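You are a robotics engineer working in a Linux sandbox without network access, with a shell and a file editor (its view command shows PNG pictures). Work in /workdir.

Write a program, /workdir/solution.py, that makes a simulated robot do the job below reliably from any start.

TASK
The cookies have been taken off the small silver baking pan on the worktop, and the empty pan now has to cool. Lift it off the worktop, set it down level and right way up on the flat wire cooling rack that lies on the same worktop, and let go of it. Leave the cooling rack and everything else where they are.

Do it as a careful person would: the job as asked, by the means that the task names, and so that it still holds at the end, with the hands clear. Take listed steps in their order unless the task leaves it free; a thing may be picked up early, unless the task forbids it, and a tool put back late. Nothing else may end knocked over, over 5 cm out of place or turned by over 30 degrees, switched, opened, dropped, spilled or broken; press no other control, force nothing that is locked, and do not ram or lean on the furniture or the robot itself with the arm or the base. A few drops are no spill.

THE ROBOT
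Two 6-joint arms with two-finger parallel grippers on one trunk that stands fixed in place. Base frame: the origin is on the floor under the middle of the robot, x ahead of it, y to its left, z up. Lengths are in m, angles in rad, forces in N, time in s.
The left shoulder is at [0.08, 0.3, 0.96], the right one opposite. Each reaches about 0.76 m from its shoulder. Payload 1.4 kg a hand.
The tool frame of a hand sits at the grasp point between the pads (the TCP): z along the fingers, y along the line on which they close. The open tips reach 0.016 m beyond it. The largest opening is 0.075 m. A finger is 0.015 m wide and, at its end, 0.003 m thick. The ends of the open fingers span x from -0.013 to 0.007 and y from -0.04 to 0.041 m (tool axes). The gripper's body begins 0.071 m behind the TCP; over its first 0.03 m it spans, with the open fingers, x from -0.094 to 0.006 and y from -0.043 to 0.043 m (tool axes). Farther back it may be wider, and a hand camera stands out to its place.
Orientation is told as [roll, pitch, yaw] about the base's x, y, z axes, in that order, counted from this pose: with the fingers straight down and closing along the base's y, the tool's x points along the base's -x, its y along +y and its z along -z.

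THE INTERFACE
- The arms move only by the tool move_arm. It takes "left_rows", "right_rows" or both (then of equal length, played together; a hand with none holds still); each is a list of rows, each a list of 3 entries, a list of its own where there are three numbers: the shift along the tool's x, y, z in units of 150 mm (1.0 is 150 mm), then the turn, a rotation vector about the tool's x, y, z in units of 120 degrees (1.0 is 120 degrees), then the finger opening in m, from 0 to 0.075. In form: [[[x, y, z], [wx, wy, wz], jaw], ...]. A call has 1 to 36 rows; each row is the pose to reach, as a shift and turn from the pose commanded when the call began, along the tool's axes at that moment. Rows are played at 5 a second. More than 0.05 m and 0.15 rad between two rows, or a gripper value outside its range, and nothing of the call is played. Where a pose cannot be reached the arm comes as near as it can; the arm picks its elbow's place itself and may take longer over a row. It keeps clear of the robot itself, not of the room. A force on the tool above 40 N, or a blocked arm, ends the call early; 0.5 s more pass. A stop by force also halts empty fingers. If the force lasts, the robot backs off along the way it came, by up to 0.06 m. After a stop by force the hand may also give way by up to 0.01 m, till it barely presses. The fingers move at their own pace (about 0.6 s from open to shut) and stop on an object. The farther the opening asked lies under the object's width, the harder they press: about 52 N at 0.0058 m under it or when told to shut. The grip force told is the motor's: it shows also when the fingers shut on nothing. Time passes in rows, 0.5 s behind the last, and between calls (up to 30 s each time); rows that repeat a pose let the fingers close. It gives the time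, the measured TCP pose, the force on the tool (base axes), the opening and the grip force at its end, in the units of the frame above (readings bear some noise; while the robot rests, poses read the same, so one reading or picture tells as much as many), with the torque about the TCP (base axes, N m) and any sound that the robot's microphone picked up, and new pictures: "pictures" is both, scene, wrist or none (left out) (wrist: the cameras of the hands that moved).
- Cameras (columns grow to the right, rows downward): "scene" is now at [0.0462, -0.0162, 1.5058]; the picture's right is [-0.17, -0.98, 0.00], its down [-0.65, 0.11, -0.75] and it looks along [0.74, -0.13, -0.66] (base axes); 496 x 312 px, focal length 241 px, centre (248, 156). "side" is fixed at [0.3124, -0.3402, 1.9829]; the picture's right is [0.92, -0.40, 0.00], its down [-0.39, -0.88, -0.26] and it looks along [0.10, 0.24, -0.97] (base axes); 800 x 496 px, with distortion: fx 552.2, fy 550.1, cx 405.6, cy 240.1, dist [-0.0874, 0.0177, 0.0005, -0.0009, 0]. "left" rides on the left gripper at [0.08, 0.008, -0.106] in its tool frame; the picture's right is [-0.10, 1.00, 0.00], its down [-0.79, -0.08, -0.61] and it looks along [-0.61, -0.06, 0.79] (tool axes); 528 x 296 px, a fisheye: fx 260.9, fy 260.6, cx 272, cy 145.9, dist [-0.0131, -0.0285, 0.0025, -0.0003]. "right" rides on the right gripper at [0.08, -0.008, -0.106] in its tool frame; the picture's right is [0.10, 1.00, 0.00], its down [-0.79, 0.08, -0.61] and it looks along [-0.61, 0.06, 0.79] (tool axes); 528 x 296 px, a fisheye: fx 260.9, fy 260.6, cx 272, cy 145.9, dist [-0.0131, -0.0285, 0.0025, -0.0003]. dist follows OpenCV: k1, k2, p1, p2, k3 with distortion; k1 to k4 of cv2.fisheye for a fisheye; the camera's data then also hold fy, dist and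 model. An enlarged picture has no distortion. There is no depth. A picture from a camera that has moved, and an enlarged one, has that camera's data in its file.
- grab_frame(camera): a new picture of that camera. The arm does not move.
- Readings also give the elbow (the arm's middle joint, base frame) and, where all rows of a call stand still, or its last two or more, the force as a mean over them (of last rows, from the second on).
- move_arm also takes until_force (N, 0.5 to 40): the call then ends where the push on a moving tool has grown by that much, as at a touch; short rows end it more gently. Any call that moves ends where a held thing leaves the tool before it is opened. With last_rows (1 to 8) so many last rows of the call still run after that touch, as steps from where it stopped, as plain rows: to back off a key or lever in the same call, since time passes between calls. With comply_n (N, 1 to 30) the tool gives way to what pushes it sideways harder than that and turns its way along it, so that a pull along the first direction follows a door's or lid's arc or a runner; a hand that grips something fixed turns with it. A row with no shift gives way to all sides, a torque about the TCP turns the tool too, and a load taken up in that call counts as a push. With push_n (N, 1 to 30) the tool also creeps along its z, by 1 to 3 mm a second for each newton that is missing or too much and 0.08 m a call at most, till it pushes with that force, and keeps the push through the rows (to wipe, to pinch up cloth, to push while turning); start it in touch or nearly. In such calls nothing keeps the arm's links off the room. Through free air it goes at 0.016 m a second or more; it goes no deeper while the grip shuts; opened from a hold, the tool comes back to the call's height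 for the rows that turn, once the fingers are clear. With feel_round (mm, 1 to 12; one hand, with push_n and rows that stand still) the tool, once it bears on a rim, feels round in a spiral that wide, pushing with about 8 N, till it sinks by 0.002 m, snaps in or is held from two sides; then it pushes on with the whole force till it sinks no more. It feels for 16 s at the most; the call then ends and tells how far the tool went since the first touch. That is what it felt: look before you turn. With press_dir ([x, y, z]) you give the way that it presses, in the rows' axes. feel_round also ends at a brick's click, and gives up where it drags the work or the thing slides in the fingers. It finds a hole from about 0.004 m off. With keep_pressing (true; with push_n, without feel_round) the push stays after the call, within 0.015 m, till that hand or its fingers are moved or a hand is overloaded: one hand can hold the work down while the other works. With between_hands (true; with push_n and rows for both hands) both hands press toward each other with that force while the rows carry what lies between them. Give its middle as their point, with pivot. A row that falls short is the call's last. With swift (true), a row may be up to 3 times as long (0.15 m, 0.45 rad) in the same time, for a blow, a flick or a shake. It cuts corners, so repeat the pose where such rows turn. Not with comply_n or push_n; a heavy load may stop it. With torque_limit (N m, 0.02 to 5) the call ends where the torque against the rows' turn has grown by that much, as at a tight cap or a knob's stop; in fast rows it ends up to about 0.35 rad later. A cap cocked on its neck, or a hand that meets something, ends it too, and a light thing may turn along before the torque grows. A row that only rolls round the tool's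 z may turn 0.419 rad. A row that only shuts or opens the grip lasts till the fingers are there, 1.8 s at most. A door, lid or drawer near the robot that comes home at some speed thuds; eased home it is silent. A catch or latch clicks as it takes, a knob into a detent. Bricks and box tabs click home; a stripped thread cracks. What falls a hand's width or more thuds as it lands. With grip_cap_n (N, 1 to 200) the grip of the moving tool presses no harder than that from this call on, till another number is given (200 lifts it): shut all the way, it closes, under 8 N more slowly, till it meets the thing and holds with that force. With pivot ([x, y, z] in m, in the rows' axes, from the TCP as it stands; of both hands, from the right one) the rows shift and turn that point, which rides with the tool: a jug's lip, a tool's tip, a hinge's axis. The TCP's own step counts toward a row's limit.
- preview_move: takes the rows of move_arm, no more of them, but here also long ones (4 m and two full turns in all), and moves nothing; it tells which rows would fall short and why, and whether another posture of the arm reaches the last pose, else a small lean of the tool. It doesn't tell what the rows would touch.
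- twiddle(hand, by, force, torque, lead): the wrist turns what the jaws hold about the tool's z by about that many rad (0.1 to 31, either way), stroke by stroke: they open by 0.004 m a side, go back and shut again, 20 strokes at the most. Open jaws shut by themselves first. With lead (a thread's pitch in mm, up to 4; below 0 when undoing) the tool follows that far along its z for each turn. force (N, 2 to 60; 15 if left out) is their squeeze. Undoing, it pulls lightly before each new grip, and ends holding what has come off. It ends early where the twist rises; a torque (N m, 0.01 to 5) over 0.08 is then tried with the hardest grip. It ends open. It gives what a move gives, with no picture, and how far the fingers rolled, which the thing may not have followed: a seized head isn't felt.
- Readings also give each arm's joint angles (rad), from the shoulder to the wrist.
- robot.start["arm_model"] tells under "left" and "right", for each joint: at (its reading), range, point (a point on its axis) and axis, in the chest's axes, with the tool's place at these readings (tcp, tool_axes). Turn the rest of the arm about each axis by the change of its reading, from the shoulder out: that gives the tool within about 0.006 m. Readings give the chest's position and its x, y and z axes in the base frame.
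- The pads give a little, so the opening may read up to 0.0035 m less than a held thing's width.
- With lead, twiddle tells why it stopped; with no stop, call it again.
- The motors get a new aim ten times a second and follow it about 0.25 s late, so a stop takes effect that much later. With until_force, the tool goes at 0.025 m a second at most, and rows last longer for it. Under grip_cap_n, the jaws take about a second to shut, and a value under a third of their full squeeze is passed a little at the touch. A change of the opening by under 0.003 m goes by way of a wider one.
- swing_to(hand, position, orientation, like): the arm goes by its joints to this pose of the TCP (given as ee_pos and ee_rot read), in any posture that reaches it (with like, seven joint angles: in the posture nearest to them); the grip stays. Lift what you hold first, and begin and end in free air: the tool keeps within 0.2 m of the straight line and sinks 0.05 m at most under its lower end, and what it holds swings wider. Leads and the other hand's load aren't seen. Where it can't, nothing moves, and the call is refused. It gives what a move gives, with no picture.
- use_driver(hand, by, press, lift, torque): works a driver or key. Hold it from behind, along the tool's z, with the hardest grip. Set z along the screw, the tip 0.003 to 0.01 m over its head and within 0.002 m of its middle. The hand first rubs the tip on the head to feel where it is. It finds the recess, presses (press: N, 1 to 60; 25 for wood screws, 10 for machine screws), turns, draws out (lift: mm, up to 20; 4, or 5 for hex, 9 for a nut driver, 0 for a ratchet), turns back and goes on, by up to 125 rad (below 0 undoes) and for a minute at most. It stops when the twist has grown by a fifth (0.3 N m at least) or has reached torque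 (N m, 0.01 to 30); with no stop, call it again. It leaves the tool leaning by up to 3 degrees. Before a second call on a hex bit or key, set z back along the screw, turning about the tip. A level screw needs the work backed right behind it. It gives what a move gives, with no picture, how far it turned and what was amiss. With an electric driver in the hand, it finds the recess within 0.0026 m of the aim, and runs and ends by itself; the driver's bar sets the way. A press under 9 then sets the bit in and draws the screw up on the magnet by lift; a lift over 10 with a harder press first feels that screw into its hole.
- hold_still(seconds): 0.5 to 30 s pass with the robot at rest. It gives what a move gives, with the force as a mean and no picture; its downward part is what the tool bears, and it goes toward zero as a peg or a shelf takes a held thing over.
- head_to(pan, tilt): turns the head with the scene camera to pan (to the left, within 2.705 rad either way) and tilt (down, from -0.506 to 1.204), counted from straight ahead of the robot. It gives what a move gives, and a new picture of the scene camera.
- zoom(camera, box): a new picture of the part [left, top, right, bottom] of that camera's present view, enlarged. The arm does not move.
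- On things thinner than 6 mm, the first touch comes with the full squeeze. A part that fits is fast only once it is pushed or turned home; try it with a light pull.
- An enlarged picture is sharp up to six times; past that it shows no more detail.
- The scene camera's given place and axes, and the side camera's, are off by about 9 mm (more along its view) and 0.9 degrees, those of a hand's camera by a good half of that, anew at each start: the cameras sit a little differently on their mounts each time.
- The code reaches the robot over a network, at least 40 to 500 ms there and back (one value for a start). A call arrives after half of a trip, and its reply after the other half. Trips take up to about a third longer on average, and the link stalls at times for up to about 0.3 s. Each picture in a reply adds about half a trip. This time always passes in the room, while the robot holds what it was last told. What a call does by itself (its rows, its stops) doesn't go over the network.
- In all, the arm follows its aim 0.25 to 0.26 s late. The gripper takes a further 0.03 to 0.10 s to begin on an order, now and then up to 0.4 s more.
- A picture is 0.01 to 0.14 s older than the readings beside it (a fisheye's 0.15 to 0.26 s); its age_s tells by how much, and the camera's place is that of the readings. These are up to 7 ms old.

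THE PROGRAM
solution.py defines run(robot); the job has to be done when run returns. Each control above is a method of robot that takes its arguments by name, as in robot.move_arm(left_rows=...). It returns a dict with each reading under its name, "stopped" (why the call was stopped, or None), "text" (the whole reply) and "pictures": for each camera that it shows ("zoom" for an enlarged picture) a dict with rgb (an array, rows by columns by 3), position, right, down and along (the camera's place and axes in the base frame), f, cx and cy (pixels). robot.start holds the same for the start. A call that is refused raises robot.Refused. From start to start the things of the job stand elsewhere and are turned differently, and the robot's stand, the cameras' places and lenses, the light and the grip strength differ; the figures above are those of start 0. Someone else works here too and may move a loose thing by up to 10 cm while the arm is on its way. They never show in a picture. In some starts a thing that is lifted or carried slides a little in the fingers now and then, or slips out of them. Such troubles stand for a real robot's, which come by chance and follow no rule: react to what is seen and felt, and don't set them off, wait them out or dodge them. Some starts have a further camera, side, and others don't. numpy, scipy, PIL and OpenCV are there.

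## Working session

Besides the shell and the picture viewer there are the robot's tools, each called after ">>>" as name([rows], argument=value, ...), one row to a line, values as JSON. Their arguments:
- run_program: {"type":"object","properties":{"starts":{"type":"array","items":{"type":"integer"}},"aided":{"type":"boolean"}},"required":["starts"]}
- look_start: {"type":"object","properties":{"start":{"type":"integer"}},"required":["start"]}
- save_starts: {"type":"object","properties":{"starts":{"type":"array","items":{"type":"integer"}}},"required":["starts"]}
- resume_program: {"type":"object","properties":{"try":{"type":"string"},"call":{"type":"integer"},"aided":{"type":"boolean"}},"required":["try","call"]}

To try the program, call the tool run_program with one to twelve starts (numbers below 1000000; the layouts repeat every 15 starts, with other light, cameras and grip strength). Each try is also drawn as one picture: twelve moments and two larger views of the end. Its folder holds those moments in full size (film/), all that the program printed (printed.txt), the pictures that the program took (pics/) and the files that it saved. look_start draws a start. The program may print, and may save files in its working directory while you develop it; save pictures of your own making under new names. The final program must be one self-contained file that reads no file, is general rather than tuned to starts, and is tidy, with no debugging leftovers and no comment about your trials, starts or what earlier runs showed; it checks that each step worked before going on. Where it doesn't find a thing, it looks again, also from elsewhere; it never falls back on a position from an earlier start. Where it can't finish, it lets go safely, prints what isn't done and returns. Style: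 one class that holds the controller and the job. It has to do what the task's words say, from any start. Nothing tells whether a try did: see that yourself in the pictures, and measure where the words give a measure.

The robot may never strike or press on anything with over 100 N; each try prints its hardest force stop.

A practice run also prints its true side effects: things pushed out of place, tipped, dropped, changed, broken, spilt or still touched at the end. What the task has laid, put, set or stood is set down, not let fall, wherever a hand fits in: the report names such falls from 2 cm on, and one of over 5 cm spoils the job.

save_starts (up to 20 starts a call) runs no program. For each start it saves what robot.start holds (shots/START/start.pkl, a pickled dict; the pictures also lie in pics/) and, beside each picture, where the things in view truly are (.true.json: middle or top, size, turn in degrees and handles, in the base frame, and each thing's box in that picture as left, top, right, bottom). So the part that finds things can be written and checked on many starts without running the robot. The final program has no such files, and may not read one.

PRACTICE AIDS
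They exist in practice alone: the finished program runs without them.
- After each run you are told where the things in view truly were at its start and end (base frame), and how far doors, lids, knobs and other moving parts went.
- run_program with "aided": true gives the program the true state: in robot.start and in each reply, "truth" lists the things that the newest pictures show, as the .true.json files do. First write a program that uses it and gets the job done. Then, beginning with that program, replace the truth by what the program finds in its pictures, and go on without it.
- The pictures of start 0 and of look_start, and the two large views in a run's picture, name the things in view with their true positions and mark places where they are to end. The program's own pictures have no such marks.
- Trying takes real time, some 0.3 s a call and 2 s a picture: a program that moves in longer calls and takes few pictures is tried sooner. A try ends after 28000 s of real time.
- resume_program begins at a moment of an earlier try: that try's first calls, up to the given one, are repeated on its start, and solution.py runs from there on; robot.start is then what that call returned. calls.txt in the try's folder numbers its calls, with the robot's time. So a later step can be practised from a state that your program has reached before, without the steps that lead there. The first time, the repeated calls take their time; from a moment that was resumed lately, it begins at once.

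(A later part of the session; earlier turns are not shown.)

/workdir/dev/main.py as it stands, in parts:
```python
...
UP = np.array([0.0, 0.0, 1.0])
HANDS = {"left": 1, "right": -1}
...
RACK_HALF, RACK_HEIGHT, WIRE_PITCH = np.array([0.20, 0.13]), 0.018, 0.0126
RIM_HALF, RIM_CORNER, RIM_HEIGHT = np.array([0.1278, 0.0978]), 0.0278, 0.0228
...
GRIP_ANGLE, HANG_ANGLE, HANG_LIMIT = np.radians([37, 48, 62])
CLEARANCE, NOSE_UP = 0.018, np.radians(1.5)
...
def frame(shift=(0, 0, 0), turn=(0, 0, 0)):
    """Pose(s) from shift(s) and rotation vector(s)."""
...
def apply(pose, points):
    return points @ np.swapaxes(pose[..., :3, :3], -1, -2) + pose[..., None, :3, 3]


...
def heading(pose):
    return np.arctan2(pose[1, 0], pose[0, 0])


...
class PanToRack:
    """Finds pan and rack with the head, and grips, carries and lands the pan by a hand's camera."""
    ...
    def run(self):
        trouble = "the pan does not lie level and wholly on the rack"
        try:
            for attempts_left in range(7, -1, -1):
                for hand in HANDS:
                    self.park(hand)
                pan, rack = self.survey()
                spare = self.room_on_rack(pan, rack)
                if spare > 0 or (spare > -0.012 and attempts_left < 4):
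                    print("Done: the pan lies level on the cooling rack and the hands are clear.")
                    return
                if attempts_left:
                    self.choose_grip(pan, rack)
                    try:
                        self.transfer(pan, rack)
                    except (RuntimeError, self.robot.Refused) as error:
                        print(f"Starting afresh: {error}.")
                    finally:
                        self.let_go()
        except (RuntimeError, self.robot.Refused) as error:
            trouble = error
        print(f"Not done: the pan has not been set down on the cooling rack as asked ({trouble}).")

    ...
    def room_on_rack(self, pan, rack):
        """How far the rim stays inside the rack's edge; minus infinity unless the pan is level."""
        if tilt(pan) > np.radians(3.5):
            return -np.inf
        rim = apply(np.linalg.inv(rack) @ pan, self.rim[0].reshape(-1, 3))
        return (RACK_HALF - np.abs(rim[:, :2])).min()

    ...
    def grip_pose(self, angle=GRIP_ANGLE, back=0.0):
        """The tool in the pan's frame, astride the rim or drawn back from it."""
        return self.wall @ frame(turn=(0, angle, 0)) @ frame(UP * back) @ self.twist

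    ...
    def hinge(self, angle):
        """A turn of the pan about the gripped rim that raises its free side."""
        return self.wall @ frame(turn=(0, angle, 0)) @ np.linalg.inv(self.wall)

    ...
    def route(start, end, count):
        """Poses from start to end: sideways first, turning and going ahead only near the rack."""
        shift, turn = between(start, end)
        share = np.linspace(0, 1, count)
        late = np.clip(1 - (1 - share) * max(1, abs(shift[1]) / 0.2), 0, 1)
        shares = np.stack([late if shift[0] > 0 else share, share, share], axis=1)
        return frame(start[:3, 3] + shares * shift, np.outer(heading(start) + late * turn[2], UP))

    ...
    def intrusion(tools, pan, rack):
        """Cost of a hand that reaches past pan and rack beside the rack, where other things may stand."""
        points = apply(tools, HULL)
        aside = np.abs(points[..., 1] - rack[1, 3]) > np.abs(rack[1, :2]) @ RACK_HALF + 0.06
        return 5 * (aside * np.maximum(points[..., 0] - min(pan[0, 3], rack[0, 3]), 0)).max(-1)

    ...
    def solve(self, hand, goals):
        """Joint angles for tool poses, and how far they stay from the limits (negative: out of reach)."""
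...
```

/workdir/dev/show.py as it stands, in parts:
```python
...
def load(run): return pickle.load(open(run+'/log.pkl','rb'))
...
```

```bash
        for _, rim, view in sorted(found, key=lambda entry: -entry[0]):
            if view[0].get("model") != "fisheye":
                view = self.close_up(rim[:3, 3], 0.19)
            pan, good = self.fit(*view[:2], frame(-UP * RIM_HEIGHT) @ rim, 0.012, 0.045)
            if good:
                return pan
        return None

    def find_rack(self, views, pan):
        found = []
        for view in views:
            if pan is not None:
                self.hide_pan(view, pan)
            found.append(self.scan(view, WORKTOP + RACK_HEIGHT, self.rate_rack))
        score, rack = max(found, key=lambda entry: entry[0])
        return rack if score > 0.04 else None

    def check_rack(self, rack, pan):
        """The rack's new pose if the head clearly sees it elsewhere past arm and pan, else the old one."""
        view = self.close_up(rack[:3, 3], 0.3)
        self.hide_pan(view, pan)
        self.hide(view, apply(self.tool(self.hand), HULL * 1.15))
        joints = self.forward(self.hand, self.angles(self.hand)[None])[1][0]
        cube = 0.045 * np.array(list(itertools.product((1, -1), repeat=3)))
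        for first, second in zip(joints[1:], joints[2:]):
            self.hide(view, np.vstack([first + cube, second + cube]))
        score, seen = self.scan(view, rack[2, 3], self.rate_rack)
        before, _ = self.scan((*view[:2], rack[:3, 3]), rack[2, 3], self.rate_rack, heading(rack))
        return seen if score > 0.04 and score > before + 0.012 else rack

    def sight(self, guess, shift_doubt, turn_doubt):
        """Measure the pan near a guess with the working hand's camera, taking a second picture if need be."""
        for again in (False, True):
            if again:
                self.drive(self.hand, self.tool(self.hand)[None], self.jaw_now(), "wrist")
                shift_doubt, turn_doubt = max(shift_doubt, 0.015), max(turn_doubt, 0.07)
            pan, good = self.fit(*self.hand_view(self.hand), guess, shift_doubt, turn_doubt, self.wall[:3, 3])
            if good:
                self.pan = pan
                if self.held is not None:
                    self.held = np.linalg.inv(self.tool(self.hand)) @ pan
                return
        raise RuntimeError("the pan is not where it was")

    def jaw_now(self):
        return 0.0 if self.held is not None else float(np.clip(self.now[self.hand + "_finger_gap"], 0, 0.075))

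    def hand_view(self, hand):
        """The newest picture of a hand's camera, from its true place and with the gripper blanked out."""
        tool, picture = self.tool(hand), self.now["pictures"][hand]
        picture = dict(picture, position=picture["position"] + tool[:3, :3] @ self.mount[hand])
        image = self.brightness(picture)
        height, width = image.shape
        blank = np.zeros(image.shape, np.uint8)
        finger = np.vstack([[[0.005, 0.031, -0.058], [0.005, 0.027, -0.05]], FINGER, [[-0.07, 0, -0.07]]])
        for side in (1, -1):
            edge = self.project(picture, apply(tool, (finger + (0, self.now[hand + "_finger_gap"] / 2, 0)) * (1, side, 1)))
            cv2.fillPoly(blank, [np.vstack([edge, (edge[-1, 0], height), (edge[0, 0], height)]).astype(np.int32)], 1)
        row, column = np.indices(image.shape)
        palm = self.project(picture, apply(tool, np.array([[0.005, 0, -0.06]])))[0, 1]
        blank[(row > palm) & (np.abs(column - width / 2) < 0.285 * width)] = 1
        blank[np.hypot(column - picture["cx"], row - picture["cy"]) > picture["f"]] = 1
        image[cv2.dilate(blank, np.ones((7, 7), np.uint8)) > 0] = np.nan
        return picture, image

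    def camera_offset(self, hand):
        """How far a hand's camera sits from its stated place (tool axes), from the fingers in its picture."""
        tool, picture = self.tool(hand), self.now["pictures"][hand]
        image = cv2.GaussianBlur(self.brightness(picture), (0, 0), 1.0)
        slopes = cv2.Sobel(image, cv2.CV_32F, 1, 0) / 8, cv2.Sobel(image, cv2.CV_32F, 0, 1) / 8
        corners = FINGER + (0, self.now[hand + "_finger_gap"] / 2, 0)
        points, ways = [], []
        for side, index in itertools.product((1, -1), range(len(corners) - 1)):
            first, second = corners[index:index + 2] * (1, side, 1)
            count = 8 if np.linalg.norm(second - first) > 0.014 else 4
            points += [first + (second - first) * (k + 0.5) / count for k in range(count)]
            ways += [side * unit(second - first)] * count
        points, ways = np.array(points), np.array(ways)
        way = unit(self.project(picture, apply(tool, points + 1e-4 * ways)) - self.project(picture, apply(tool, points)))
        offset = np.zeros(3)
        for reach, step in ((12, 0.0015), (5, 0.0003)):
            offsets = offset + step * (np.indices((2 * reach + 1,) * 3).reshape(3, -1).T - reach)
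            pixels = self.project(picture, apply(tool, points - offsets[:, None]))
            across = np.nan_to_num(self.sample(slopes[1], pixels) * way[:, 0] - self.sample(slopes[0], pixels) * way[:, 1])
            scores = (across / (np.abs(across) + 0.06)).mean(1)
            offset = offsets[scores.argmax()]
        return offset if scores.max() > 0.4 else np.zeros(3)

    # ---------------------------------------------------------------- pictures

    @staticmethod
    def brightness(picture):
        return np.log(picture["rgb"].astype(np.float32).mean(2) + 20)

    @staticmethod
    def project(picture, points):
        rays = points - picture["position"]
        x, y, z = (rays @ np.asarray(picture[axis]) for axis in ("right", "down", "along"))
        if picture.get("model") == "fisheye":
            radius = np.hypot(x, y) + 1e-12
            angle = np.arctan2(radius, z)
            scale = angle * np.polyval([*picture["dist"][3::-1], 1], angle ** 2) / radius
        else:
            scale = 1 / np.maximum(z, 0.02)
        return np.stack([picture["f"] * scale * x + picture["cx"],
                         picture.get("fy", picture["f"]) * scale * y + picture["cy"]], axis=-1)

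    @staticmethod
    def sample(image, pixels):
        grid = (pixels.reshape(len(pixels), -1, 2) - 0.5).astype(np.float32)
        return cv2.remap(image, grid, None, cv2.INTER_LINEAR, borderValue=np.nan).reshape(pixels.shape[:-1])

    def hide(self, view, points):
        cv2.fillConvexPoly(view[1], cv2.convexHull(self.project(view[0], points).astype(np.int32)), np.nan)

    def hide_pan(self, view, pan):
        self.hide(view, apply(pan, np.vstack([self.rim[0][:, 0], self.floor[0][:, 0]]) * (1.06, 1.08, 1)))

    def scan(self, view, height, rate, only_yaw=None):
        """The best rated place and heading in a top view at this height; with a heading, that at its middle."""
        picture, image, place = view
        size = 400
        middle = (size - 1) / 2
        rows, columns = (np.indices((size, size)) - middle) * CELL
        top = self.sample(image, self.project(picture, np.stack([columns + place[0], rows + place[1], 0 * rows + height], -1)))
        best = -np.inf, None
        for yaw in np.radians(np.arange(0, 180, 2)) if only_yaw is None else [only_yaw]:
            turn = cv2.getRotationMatrix2D((middle, middle), np.degrees(yaw), 1)
            scores = np.nan_to_num(rate(cv2.warpAffine(top, turn, (size, size), borderValue=np.nan)), nan=-1)
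            if only_yaw is not None:
                scores[np.hypot(rows, columns) > 0.012] = -1
            at = np.unravel_index(scores.argmax(), scores.shape)
            if scores[at] > best[0]:
                best = scores[at], frame((*place[:2], height), UP * yaw) @ frame((columns[at], rows[at], 0))
        return best

    @staticmethod
    def lines(top, order, level):
        """Strength, from 0 to 1, of edges (order 1) or thin lines (order 2) across x and across y."""
        run = np.ones((9, 1), np.float32) / 9
        across_x = np.abs(cv2.filter2D(cv2.Sobel(top, cv2.CV_32F, order, 0, ksize=1), -1, run))
        across_y = np.abs(cv2.filter2D(cv2.Sobel(top, cv2.CV_32F, 0, order, ksize=1), -1, run.T))
        return across_x / (across_x + level), across_y / (across_y + level)

    @staticmethod
    def box_mean(values, length, width, least=None):
        """Mean over a box: of its seen cells if these make up the least share, else with unseen ones as 0."""
        box = int(length / CELL / 2) * 2 + 1, int(width / CELL / 2) * 2 + 1
        seen = np.isfinite(values)
        mean = cv2.blur(np.where(seen, values, 0).astype(np.float32), box, borderType=cv2.BORDER_CONSTANT)
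        if least is None:
            return mean
        share = cv2.blur(seen.astype(np.float32), box, borderType=cv2.BORDER_CONSTANT)
        return np.where(share > least, mean / np.maximum(share, least), np.nan)

    def rate_pan(self, top):
        """A pan is four straight edges round a plain floor."""
        across_x, across_y = self.lines(top, 1, 0.1)
        ends, flanks = self.box_mean(across_x, 0.006, 0.14, 0.5), self.box_mean(across_y, 0.2, 0.006, 0.5)
        along, across = np.rint(RIM_HALF / CELL).astype(int)
        sides = np.array([np.roll(ends, along, 1), np.roll(ends, -along, 1),
                          np.roll(flanks, across, 0), np.roll(flanks, -across, 0)])
        return (sides.mean(0) + sides.min(0)) / 2 - 1.5 * self.box_mean(np.maximum(across_x, across_y), 0.19, 0.13, 0.5)

    def rate_rack(self, top):
        """A rack is a rectangle filled with thin lines, most of them crosswise."""
        across_x, across_y = self.lines(top, 2, 0.04)
        wires = 0.7 * self.box_mean(across_x, WIRE_PITCH, CELL, 0.7) + 0.3 * self.box_mean(across_y, CELL, WIRE_PITCH, 0.7)
        return self.box_mean(wires - 0.3, *(2 * RACK_HALF))

    @staticmethod
    def outline(half, radius, height):
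        """A rounded rectangle in short pieces of 8 points: points, outward normals, each piece's side."""
        points, normals, sides = [], [], []
        for side in range(4):
            out, along = np.roll(half, side)
            pieces = round(2 * (along - radius) / 0.025)
            run = ((np.arange(8 * pieces) + 0.5) / (4 * pieces) - 1) * (along - radius)
            edge = np.stack([0 * run + out, run, 0 * run + height], 1)
            normal = np.tile([1.0, 0, 0], (len(run), 1))
            sides += [side] * pieces
            if radius > 0.02:
                arc = frame(turn=np.outer((np.arange(16) + 0.5) * np.pi / 32, UP))[:, :3, 0]
                edge = np.vstack([edge, (out - radius, along - radius, height) + radius * arc])
                normal = np.vstack([normal, arc])
                sides += [side, (side + 1) % 4]
            turn = frame(turn=UP * side * np.pi / 2)
            points.append(apply(turn, edge))
            normals.append(apply(turn, normal))
        return np.vstack(points).reshape(-1, 8, 3), np.vstack(normals).reshape(-1, 8, 3), np.array(sides)

    def evidence(self, picture, image, pan, span):
        """For each piece of rim and floor: how well it shows at each sideways offset, its place, that way."""
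        pad = 16
        offsets = np.arange(-round(span / BIN) - pad, round(span / BIN) + pad + 1) * BIN
        tables, places, ways = [], [], []
        for curve in (self.rim, self.floor):
            points, normals = apply(pan, curve[0]), curve[1] @ pan[:3, :3].T
            rays = points - picture["position"]
            way = unit(np.cross(np.cross(pan[:3, 2], normals), rays))
            slope = np.gradient(self.sample(image, self.project(
                picture, points[:, :, None] + way[:, :, None] * offsets[:, None])), axis=2)
            slope[rays @ picture["along"] < 0.02] = np.nan
            seen = np.isfinite(slope)
            slope = np.where(seen, slope, 0).sum(1) / np.maximum(seen.sum(1), 1)
            pixel = np.linalg.norm(rays, axis=2).mean(1) / picture["f"] / BIN
            edge = np.abs([gaussian_filter1d(row, max(0.6, size / 2)) * max(size, 1.5) for row, size in zip(slope, pixel)])
            edge = np.where(seen.mean(1) > 0.55, edge / (edge + 0.035), np.nan)
            if curve is self.rim:  # a round wire: edges at both its sides and on it, none beside it
                weights = {4: 0.3, 2: 0.133, 0: 0.067, 9: -0.1, 12: -0.1}
            else:  # a soft crease, which shows only where its wall faces the camera
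                weights = {1: 0.15, 3: 0.15, 10: -0.06, 14: -0.06}
                wall = pan[:3, 2] * np.sin(WALL_SLOPE) - normals.mean(1) * np.cos(WALL_SLOPE)
                edge[(wall * unit(rays.mean(1))).sum(1) > -0.2] = np.nan
            table = sum(weight * (np.roll(edge, k, 1) + np.roll(edge, -k, 1)) for k, weight in weights.items())
            tables.append(table[:, pad:-pad])
            places.append(points.mean(1))
            ways.append(unit(way.mean(1)))
        return np.vstack(tables), np.vstack(places), np.vstack(ways)

    def fit(self, picture, image, guess, shift_doubt, turn_doubt, pivot=np.zeros(3)):
        """Fit the pan's rim and floor to a picture near a guess; also tells whether it truly shows there."""
        doubt = np.repeat([shift_doubt, turn_doubt], 3)
        pivot = apply(guess, pivot[None])[0]
        pan, change = guess, np.zeros(6)
        for span in (min(0.04, 1.5 * shift_doubt + 0.3 * turn_doubt), 0.01, 0.005):
            table, places, ways = self.evidence(picture, image, pan, span)
            shown = np.isfinite(table).any(1)
            if shown.sum() < 6:
                return guess, False
            effect = np.hstack([ways, np.cross(places - pivot - change[:3], ways)])[shown] * doubt / BIN
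            change = change + doubt * self.search(np.nan_to_num(table[shown], nan=0.08), effect, change / doubt)
            pan = frame(pivot + change[:3], change[3:]) @ frame(-pivot) @ guess
        return pan, self.judge(self.evidence(picture, image, pan, 0)[0][:, 0])

    def judge(self, scores):
        sides = self.rim[2]
        rim, floor = scores[:len(sides)], scores[len(sides):]
        shown = np.isfinite(rim)
        each = [rim[shown & (sides == side)].mean() for side in range(4) if (shown & (sides == side)).sum() >= 3]
        return len(each) >= 2 and rim[shown].mean() > 0.4 and min(each) > 0.22

    def search(self, table, effect, prior):
        """The small motion, in units of its doubt, that puts most pieces on their edges (narrowing random search)."""
        middle, pieces = table.shape[1] // 2, np.arange(len(table))
        stiffness = 6 * effect.T @ effect / len(effect)

        def scatter(count, size):
            return self.random.multivariate_normal(np.zeros(6), np.linalg.inv(stiffness / size ** 2 + np.eye(6)), count)

        def ranked(motions, scores):
            bins = np.clip(np.rint(motions @ effect.T + middle).astype(int), 0, 2 * middle)
            return motions[np.argsort(0.25 * ((motions + prior) ** 2).sum(1) - scores[pieces, bins].sum(1))]

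        motions, size = scatter(6000, 0.6 * middle), 0.25 * middle
        while size > 0.6:
            blurred = gaussian_filter1d(table, size / 2, axis=1)
            blurred[:, [0, -1]] = 0
            motions = ranked(motions, blurred)[:300]
            motions = np.vstack([motions, np.repeat(motions, 19, 0) + scatter(300 * 19, size)])
            size *= 0.7
        return ranked(motions, table)[0]


def run(robot):
    PanToRack(robot).run()
E
cat > dev/wrap.py <<'E'


# ===== practice wrapper =====
import pickle, time, traceback, sys
LOG = []
class Rec:
    def __init__(s, robot): s.r = robot; s.start = robot.start; s.Refused = robot.Refused
    def __getattr__(s, name):
        f = getattr(s.r, name)
        def g(**kw):
            stack = [fr.name for fr in traceback.extract_stack() if hasattr(PanToRack, fr.name)]
            try: out = f(**kw)
            except s.Refused as e:
                LOG.append(dict(kind='refused', name=name, kw=kw, stack=stack, err=str(e))); raise
            LOG.append(dict(kind='call', name=name, kw=kw, stack=stack, r=out)); return out
        return g
def spy(name):
    f = getattr(PanToRack, name)
    def g(self, *a, **k):
        t = time.process_time(); out = None
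        try:
            out = f(self, *a, **k); return out
        finally:
            e = dict(kind=name, cpu=time.process_time() - t, out=out, hand=self.hand, wall=self.wall, twist=self.twist, pan=self.pan, held=self.held,
                     args=[x for x in a if name != 'fit' or x is not a[1]] if name in ('fit', 'judge', 'bear', 'check_rack', 'transfer', 'carry', 'room_on_rack') else None)
            if name in ('sight', 'pinch'): e['fingers'] = self.fingers()
            LOG.append(e)
    g.__name__ = 'spy'; setattr(PanToRack, name, g)
for n in ('fit', 'judge', 'sight', 'survey', 'choose_grip', 'bear', 'check_rack', 'scan', 'carry', 'room_on_rack', 'pinch'): spy(n)
def run(robot):
    LOG.clear(); LOG.append(dict(kind='start', r=robot.start))
    try:
        job = PanToRack(Rec(robot)); LOG[0]['mount'] = job.mount; job.run()
    except Exception: traceback.print_exc(file=sys.stdout)
    finally: pickle.dump(LOG, open('log.pkl', 'wb'))
E
cat > dev/show.py <<'E'
import sys,pickle,numpy as np
sys.path.insert(0,'dev')
from main import *
np.set_printoptions(precision=1,suppress=True,linewidth=220)
def thing(r,name):
    t=r.get('truth') or []
    if isinstance(t,dict): t=t['things']
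    for o in t:
        if o['name']==name: return dict(o,centre=o.get('centre',o.get('top')))
def load(run): return pickle.load(open(run+'/log.pkl','rb'))
J=PanToRack.__new__(PanToRack); J.rim=J.outline(RIM_HALF,RIM_CORNER,RIM_HEIGHT); J.floor=J.outline(FLOOR_HALF,FLOOR_CORNER,FLOOR_HEIGHT); J.random=np.random.default_rng(0)
def qual(s):
    sides=J.rim[2]; rim,fl=s[:len(sides)],s[len(sides):]; sh=np.isfinite(rim)
    each=[rim[sh&(sides==k)].mean() for k in range(4) if (sh&(sides==k)).sum()>=3]
    return rim[sh].mean(),(min(each) if each else 0),(np.nanmean(fl) if np.isfinite(fl).any() else 0),sh.sum()
def show(run,only=None):
    L=load(run); last=None; q=None
    for i,e in enumerate(L):
        k=e['kind']
        if k=='call':
            r=e['r']
            if e['name']=='move_arm':
                last=e; h='left' if 'left_rows' in e['kw'] else 'right'
                if r['stopped']: print(i,'STOPPED',e['stack'][1:],r['stopped'])
                if ('let_go' in e['stack']) and (only is None or 'let_go' in only): print(i,e['stack'][2],np.array(r[h+'_ee_pos'])*1e3,'F',r[h+'_force'],'gap',r[h+'_finger_gap'])
        elif k=='refused': print(i,'REFUSED',e['stack'],e['err'])
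        elif k=='judge': q=qual(e['args'][0])
        elif k=='sight':
            if only is not None and not set(only)&set(last['stack']): continue
            r=last['r']; h=e['hand']; t=thing(r,'small baking pan'); f=e['fingers']; P=e['pan']
            c=apply(P,np.array([[0,0,0.0125]]))[0]; W=P@e['wall']; low=apply(P,J.floor[0][:,0])[:,2].min()-0.0015
            s='%3d %-8s a%3.0f out%5.1f al%5.1f bk%5.1f q %.2f %.2f %.2f n%2d nose%5.1f roll%5.1f low%4.0f gap%4.1f gf%3.0f Fz%3.0f'%(i,last['stack'][2][:8],np.degrees(f[0]),*(np.array(f[1:])*1e3),*q,-np.degrees(W[2,0]),np.degrees(W[2,1]),(low-0.91)*1e3,r[h+'_finger_gap']*1e3,r[h+'_grip_force'],r[h+'_force'][2])
            if t: s+=' | err %s yaw%3.0f tilt %s foot%4.0f'%(((c-t['centre'])*1e3).round(),(np.degrees(heading(P))-t['yaw']+90)%180-90,t['tilt'],(t['foot_top_z'][0]-0.91)*1e3)
            print(s)
        elif k=='survey' and e['out']:
            p,r=e['out']; print(i,'survey pan',p[:3,3]*1e3,'%.0f tilt %.1f'%(np.degrees(heading(p)),np.degrees(tilt(p))),'q %.2f %.2f %.2f %d'%q,'rack',r[:2,3]*1e3,'%.0f'%np.degrees(heading(r)),'cpu %.1f'%e['cpu'],'scans',np.array([x['out'][0] for x in L[max(0,i-16):i] if x['kind']=='scan'])*100)
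        elif k=='room_on_rack': print('   room %.0f'%(e['out']*1e3))
        elif k=='choose_grip':
            print(i,'grip',e['hand'],e['wall'][:2,3]*1e3,'lean %.0f'%np.degrees(np.arccos(-e['twist'][2,2])),'cpu %.1f'%e['cpu'])
        elif k=='check_rack':
            print(i,'check_rack',np.array([x['out'][0] for x in L[i-2:i]])*100,(L[i-2]['out'][1][:2,3]-e['args'][0][:2,3])*1e3,'%.0f'%((np.degrees(heading(L[i-2]['out'][1])-heading(e['args'][0]))+90)%180-90))
if __name__=='__main__': show(sys.argv[1],sys.argv[2:] or None)
E
cat > dev/plan_test.py <<'E'
from show import *; import json,time,types
for s in range(15):
    d=pickle.load(open(f'shots/{s}/start.pkl','rb'))
    T=json.load(open(f'shots/{s}/pics/000_scene.true.json'))['things']
    pan=[o for o in T if 'pan' in o['name']][0]; rack=[o for o in T if 'rack' in o['name'] and 'centre' in o][0]
    t=time.time(); j=PanToRack(types.SimpleNamespace(start=d)); t1=time.time()
    P=frame((*pan['centre'][:2],0.91),UP*np.radians(pan['yaw'])); R=frame((*rack['centre'][:2],0.928),UP*np.radians(rack['yaw']))
    for stage in range(2):
        j.choose_grip(P,R); st=frame((*P[:2,3],0.946),UP*heading(P)); w,end=j.choose_place(st,R,j.grip_pose(HANG_ANGLE))
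        rel=np.linalg.inv(R)@end
        print(s,j.hand,'long' if abs(j.wall[1,3])>0.05 else 'short','normal %.0f'%np.degrees(heading(P@j.wall)),'lean %.0f'%np.degrees(np.arccos(-j.twist[2,2])),'turn %.0f'%np.degrees(between(st,end)[1][2]),'rel %.0f %.0f'%(np.degrees(heading(rel)),rel[0,3]*1e3),'worth %.2f'%w,'pick m %.2f'%j.solve(j.hand,(P@j.grip_pose())[None])[1][0],'t %.1f %.1f'%(t1-t,time.time()-t1),j.mount['left']*1e3)
        if abs(rel[0,0])>0.7: break
        P=frame(-UP*CLEARANCE)@end
E
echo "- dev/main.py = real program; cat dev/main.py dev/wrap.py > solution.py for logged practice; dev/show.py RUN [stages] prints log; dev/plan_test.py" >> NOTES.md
python3 dev/plan_test.py
```

```text
0 right long normal 161 lean 0 turn 19 rel 90 0 worth 0.17 pick m 0.93 t 0.4 0.9 [-0.9  3.3  4.8]
0 left long normal 180 lean 0 turn 0 rel 90 0 worth 0.18 pick m 0.95 t 0.4 1.8 [-0.9  3.3  4.8]
1 left short normal 95 lean 15 turn 76 rel -9 0 worth 0.31 pick m 0.89 t 0.3 1.0 [ 2.1  1.2 -5.1]
2 right short normal -166 lean 15 turn -13 rel 180 0 worth 0.40 pick m 0.55 t 0.2 0.9 [ 6.  0. -3.]
3 left long normal 154 lean 0 turn 26 rel 90 0 worth 0.17 pick m 0.71 t 0.4 1.0 [ 0.9 -2.4 -4.8]
3 left long normal 180 lean 0 turn 0 rel 90 0 worth 0.18 pick m 0.94 t 0.4 2.0 [ 0.9 -2.4 -4.8]
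4 right long normal 171 lean 23 turn -0 rel -171 0 worth 0.34 pick m 0.72 t 0.3 0.8 [-10.2   3.6   3. ]
5 right long normal 179 lean 7 turn 1 rel 180 0 worth 0.40 pick m 0.58 t 0.2 0.9 [-5.4  4.5  0.6]
6 left short normal 163 lean 0 turn 15 rel 180 0 worth 0.39 pick m 0.90 t 0.3 0.9 [ 1.2 -2.1  2.4]
7 right long normal 179 lean 0 turn -1 rel -90 0 worth 0.18 pick m 0.83 t 0.2 0.9 [ 3.6  2.7 -7.5]
7 left long normal 178 lean 0 turn -0 rel -90 0 worth 0.18 pick m 0.93 t 0.2 1.7 [ 3.6  2.7 -7.5]
8 left long normal 172 lean 0 turn 8 rel 90 0 worth 0.18 pick m 0.62 t 0.3 0.8 [-6.  -1.5  8.7]
8 left long normal 180 lean 0 turn 0 rel 90 0 worth 0.18 pick m 0.74 t 0.3 1.6 [-6.  -1.5  8.7]
9 right long normal 178 lean 23 turn 2 rel 180 0 worth 0.40 pick m 0.70 t 0.2 0.8 [-2.7 -1.2 -1.2]
10 right long normal 177 lean 0 turn 3 rel -90 0 worth 0.17 pick m 0.92 t 0.3 0.8 [ 6.9  8.7 -3. ]
10 left long normal 180 lean 0 turn 0 rel -90 0 worth 0.18 pick m 0.97 t 0.3 1.7 [ 6.9  8.7 -3. ]
11 right long normal 180 lean 23 turn -19 rel 180 -30 worth 0.36 pick m 0.58 t 0.3 0.9 [ 0.  -4.8 -7.2]
12 right short normal -162 lean 23 turn -18 rel 0 0 worth 0.39 pick m 0.40 t 0.2 0.9 [-1.2  0.6 -3.3]
13 left long normal 170 lean 7 turn 10 rel 90 0 worth 0.18 pick m 0.58 t 0.4 1.0 [-4.2 -3.9  6.3]
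13 left long normal 180 lean 0 turn 0 rel 90 0 worth 0.18 pick m 0.90 t 0.4 2.0 [-4.2 -3.9  6.3]
14 left short normal 149 lean 0 turn 31 rel 180 0 worth 0.39 pick m 0.81 t 0.4 1.1 [-8.1  8.7  2.7]
```

```bash
cd /workdir && ls dev && cat > dev/plan_dbg.py <<'E'
from show import *; import json,time,types
np.set_printoptions(precision=2)
for s in (0,3,7,8,10,13):
    d=pickle.load(open(f'shots/{s}/start.pkl','rb'))
    T=json.load(open(f'shots/{s}/pics/000_scene.true.json'))['things']
    pan=[o for o in T if 'pan' in o['name']][0]; rack=[o for o in T if 'rack' in o['name'] and 'centre' in o][0]
    j=PanToRack(types.SimpleNamespace(start=d))
    R=frame((*rack['centre'][:2],0.928),UP*np.radians(rack['yaw']))
    for name,P in (('table',frame((*pan['centre'][:2],0.91),UP*np.radians(pan['yaw']))),('cross',R@frame(turn=UP*np.pi/2))):
        st=frame((*P[:2,3],0.946),UP*heading(P)); res=[]
        for hand,side,flip,lean in itertools.product(HANDS,range(4),(1,-1),(-0.13,0,0.13,0.26,0.4)):
            j.hand=hand; j.wall=frame(turn=UP*side*np.pi/2)@frame((RIM_HALF[side%2],0,RIM_HEIGHT)); j.twist=frame(turn=UP*flip*np.pi/2)@frame(turn=(0,np.pi-lean,0))
            tools=np.array([P@j.grip_pose(),frame(UP*0.02)@P@j.grip_pose(back=0.09)]); e=j.solve(hand,tools)[1]
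            if e.min()<0.01: continue
            C=[(q,sk,sl) for q in (0,2) for sk in (0,-.08,.08,-.15,.15) for sl in (0,-.03,.03,-0.045,0.045)]
            ends=[R@frame((sl,0,CLEARANCE),UP*(q*np.pi/2+sk)) for q,sk,sl in C]
            tt=np.array([j.route(st,x,5) for x in ends])@j.hinge(0.08)@j.grip_pose(HANG_ANGLE)
            q,m=j.solve(hand,tt.reshape(-1,4,4)); m=m.reshape(len(ends),-1); q=q.reshape(len(ends),5,6); it=j.intrusion(tt,st,R).max(1)
            k=np.argmax(np.minimum(m.min(1),e.min()+0.05)-0.1*np.abs([c[1] for c in C]))
            res.append((min(m[k].min(),e.min()+0.05),hand,round(np.degrees(heading(P@j.wall))),flip,lean,C[k][1:],e,m[k],round(it[k],2),round(j.intrusion(tools,P,R).max(),2),q[k,-1]))
        res.sort(key=lambda r:-r[0]); seen=set()
        for r in res:
            if r[1:3] in seen or r[0]<0.03: continue
            seen.add(r[1:3]); print(s,name,'%.2f'%r[0],*r[1:])
E
python3 dev/plan_dbg.py
```

```text
F.npy
base.py
cam.py
det.py
exp1.py
exp2.py
feas.py
feas2.py
feas3.py
fit.py
geo.py
hand.py
kin.py
lp.py
main.py
mont.py
mount.py
plan_test.py
show.py
showlog.py
t1.py
t2.py
t3.py
wrap.py
0 cross 0.09 left 180 -1 0 (0.15, -0.045) [0.11 0.04] [0.16 0.54 0.91 0.75 0.22] 0.1 0.0 [-0.05  0.95  0.75  1.31  0.66  0.17]
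3 table 0.15 left 154 -1 0.13 (0.08, -0.045) [0.15 0.1 ] [0.2  0.29 0.64 0.87 0.18] 0.35 0.0 [-0.16  0.96  0.72  1.35  0.65  0.04]
3 cross 0.15 left 180 -1 0.13 (0.08, -0.045) [0.16 0.1 ] [0.2  0.61 1.   0.74 0.18] 0.12 0.0 [-0.16  0.96  0.72  1.35  0.65  0.04]
7 table 0.28 right 179 1 -0.13 (-0.15, -0.045) [0.45 0.44] [0.45 0.28 0.55 0.9  0.48] 0.34 0.0 [0.26 0.94 0.8  1.05 0.7  0.54]
8 table 0.03 right 172 -1 -0.13 (-0.15, -0.045) [0.74 0.38] [0.74 0.68 0.78 0.56 0.03] 0.19 0.0 [ 0.7   0.76  1.2   0.34  1.13 -2.03]
8 cross 0.31 left 180 -1 0.26 (0.15, -0.045) [0.33 0.3 ] [0.35 0.74 0.98 0.73 0.31] 0.0 0.0 [-0.36  0.84  0.92  1.22  0.64 -0.  ]
10 table 0.12 right 177 1 0 (-0.15, -0.03) [0.29 0.24] [0.32 0.12 0.35 0.82 0.27] 0.47 0.0 [0.32 1.06 0.57 0.97 0.78 0.69]
10 cross 0.12 left 180 -1 0 (0.15, -0.045) [0.13 0.07] [0.19 0.56 0.94 0.74 0.17] 0.1 0.0 [-0.07  0.97  0.7   1.37  0.66  0.13]
13 cross 0.20 left 180 -1 0.13 (0.15, -0.03) [0.21 0.15] [0.25 0.64 1.01 0.75 0.23] 0.12 0.0 [-0.2   0.95  0.73  1.31  0.66  0.09]
```

```bash
cd /workdir && python3 - <<'E'
s=open('dev/main.py').read()
s=s.replace("if spare > 0 or (spare > -0.012 and attempts_left < 4):","if spare > (0.008 if attempts_left > 3 else 0):")
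s=s.replace('''"""How far the rim stays inside the rack's edge; minus infinity unless the pan is level."""''','''"""How far the underside stays inside the rack's edge; minus infinity unless the pan is level."""''')
s=s.replace('''        rim = apply(np.linalg.inv(rack) @ pan, self.rim[0].reshape(-1, 3))
        return (RACK_HALF - np.abs(rim[:, :2])).min()''','''        base = apply(np.linalg.inv(rack) @ pan, self.floor[0].reshape(-1, 3))
        return (RACK_HALF - np.abs(base[:, :2])).min()''')
open('dev/main.py','w').write(s)
E
cat dev/main.py dev/wrap.py > solution.py
```

```text
(no output)
```

>>> run_program(starts=[5,8], aided=true)

```text
start 5: the program ran to its end; ended at 78 s after 48 calls; force stops 0; side effects: none; picture: runs/010_start5/film.png
truly, at the start (base frame, m): small baking pan middle [0.53, -0.298, 0.922], turned 89.0 degrees; cooling rack top [0.591, 0.107, 0.928], turned -90.0 degrees; cooling rack middle [0.591, 0.107, 0.919], turned -90.0 degrees; dish cloth middle [0.602, 0.508, 0.911], its own corners [[0.433, 0.667, 0.911], [0.444, 0.362, 0.912], [0.752, 0.361, 0.911], [0.741, 0.665, 0.911]], 100% lying open; top supply cupboard drawer middle [0.663, 0.378, 0.787], slid to 0.0 (shut 0.0, open 0.475); mini oven door middle [0.667, -0.451, 1.053], turned to -0.0 degrees (shut 0.0, open 88.0); second supply cupboard drawer middle [0.663, 0.378, 0.641], slid to 0.0 (shut 0.0, open 0.475); left supply cupboard cupboard door middle [0.465, -0.118, 0.515], turned to 0.0 degrees (shut 0.0, open 94.0)
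truly, at the end (base frame, m): small baking pan middle [0.588, 0.099, 0.94], turned 102.0 degrees; cooling rack top [0.591, 0.107, 0.928], turned -90.0 degrees; dish cloth middle [0.602, 0.508, 0.911], its own corners [[0.433, 0.667, 0.911], [0.444, 0.362, 0.912], [0.752, 0.361, 0.911], [0.741, 0.665, 0.911]], 100% lying open; mini oven door middle [0.667, -0.451, 1.053], turned to -0.0 degrees (shut 0.0, open 88.0)
truly, parts that move: top supply cupboard drawer slides from 0 (shut) to 475 (open) mm: 0 at the start, 0 to 0 on the way, 0 at the end; mini oven door turns from 0 (shut) to 88 (open) degrees: -0 at the start, -0 to -0 on the way, -0 at the end; second supply cupboard drawer slides from 0 (shut) to 475 (open) mm: 0 at the start, 0 to 0 on the way, 0 at the end; left supply cupboard cupboard door turns from 0 (shut) to 94 (open) degrees: 0 at the start, 0 to 0 on the way, 0 at the end; mini oven timer dial turns from 0 (shut) to 270 (open) degrees: -0 at the start, -0 to -0 on the way, -0 at the end; mini oven temperature dial turns from 0 (shut) to 270 (open) degrees: -0 at the start, -0 to -0 on the way, -0 at the end
Done: the pan lies level on the cooling rack and the hands are clear.

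start 8: the program ran to its end; ended at 72 s after 47 calls; force stops 0; side effects: none; picture: runs/010_start8/film.png
truly, at the start (base frame, m): small baking pan middle [0.565, -0.095, 0.922], turned 82.0 degrees; cooling rack top [0.59, 0.238, 0.928], turned 0.0 degrees; cooling rack middle [0.59, 0.238, 0.919], turned 0.0 degrees; mini oven door middle [0.667, -0.351, 1.053], turned to -0.0 degrees (shut 0.0, open 88.0); top supply cupboard drawer middle [0.663, 0.478, 0.787], slid to 0.0 (shut 0.0, open 0.475); right supply cupboard cupboard door middle [0.465, -0.425, 0.515], turned to 0.0 degrees (shut 0.0, open 94.0); dish cloth middle [0.602, 0.608, 0.911], its own corners [[0.433, 0.767, 0.911], [0.444, 0.462, 0.912], [0.752, 0.461, 0.911], [0.741, 0.765, 0.911]], 100% lying open
truly, at the end (base frame, m): small baking pan middle [0.58, 0.227, 0.94], turned 90.0 degrees; cooling rack top [0.59, 0.238, 0.928], turned 0.0 degrees; dish cloth middle [0.602, 0.608, 0.911], its own corners [[0.433, 0.767, 0.911], [0.444, 0.462, 0.912], [0.752, 0.461, 0.911], [0.741, 0.765, 0.911]], 100% lying open; cooling rack middle [0.59, 0.238, 0.919], turned 0.0 degrees; mini oven timer dial middle [0.653, -0.572, 1.004], turned to -0.0 degrees (shut 0.0, open 270.0); mini oven door middle [0.667, -0.351, 1.053], turned to -0.0 degrees (shut 0.0, open 88.0); mini oven temperature dial middle [0.653, -0.572, 1.102], turned to -0.0 degrees (shut 0.0, open 270.0)
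truly, parts that move: mini oven door turns from 0 (shut) to 88 (open) degrees: -0 at the start, -0 to -0 on the way, -0 at the end; top supply cupboard drawer slides from 0 (shut) to 475 (open) mm: 0 at the start, 0 to 0 on the way, 0 at the end; right supply cupboard cupboard door turns from 0 (shut) to 94 (open) degrees: 0 at the start, 0 to 0 on the way, 0 at the end; mini oven timer dial turns from 0 (shut) to 270 (open) degrees: -0 at the start, -0 to -0 on the way, -0 at the end; mini oven temperature dial turns from 0 (shut) to 270 (open) degrees: -0 at the start, -0 to -0 on the way, -0 at the end; left supply cupboard cupboard door turns from 0 (shut) to 94 (open) degrees: 0 at the start, 0 to 0 on the way, 0 at the end; second supply cupboard drawer slides from 0 (shut) to 475 (open) mm: 0 at the start, 0 to 0 on the way, 0 at the end
Done: the pan lies level on the cooling rack and the hands are clear.
```

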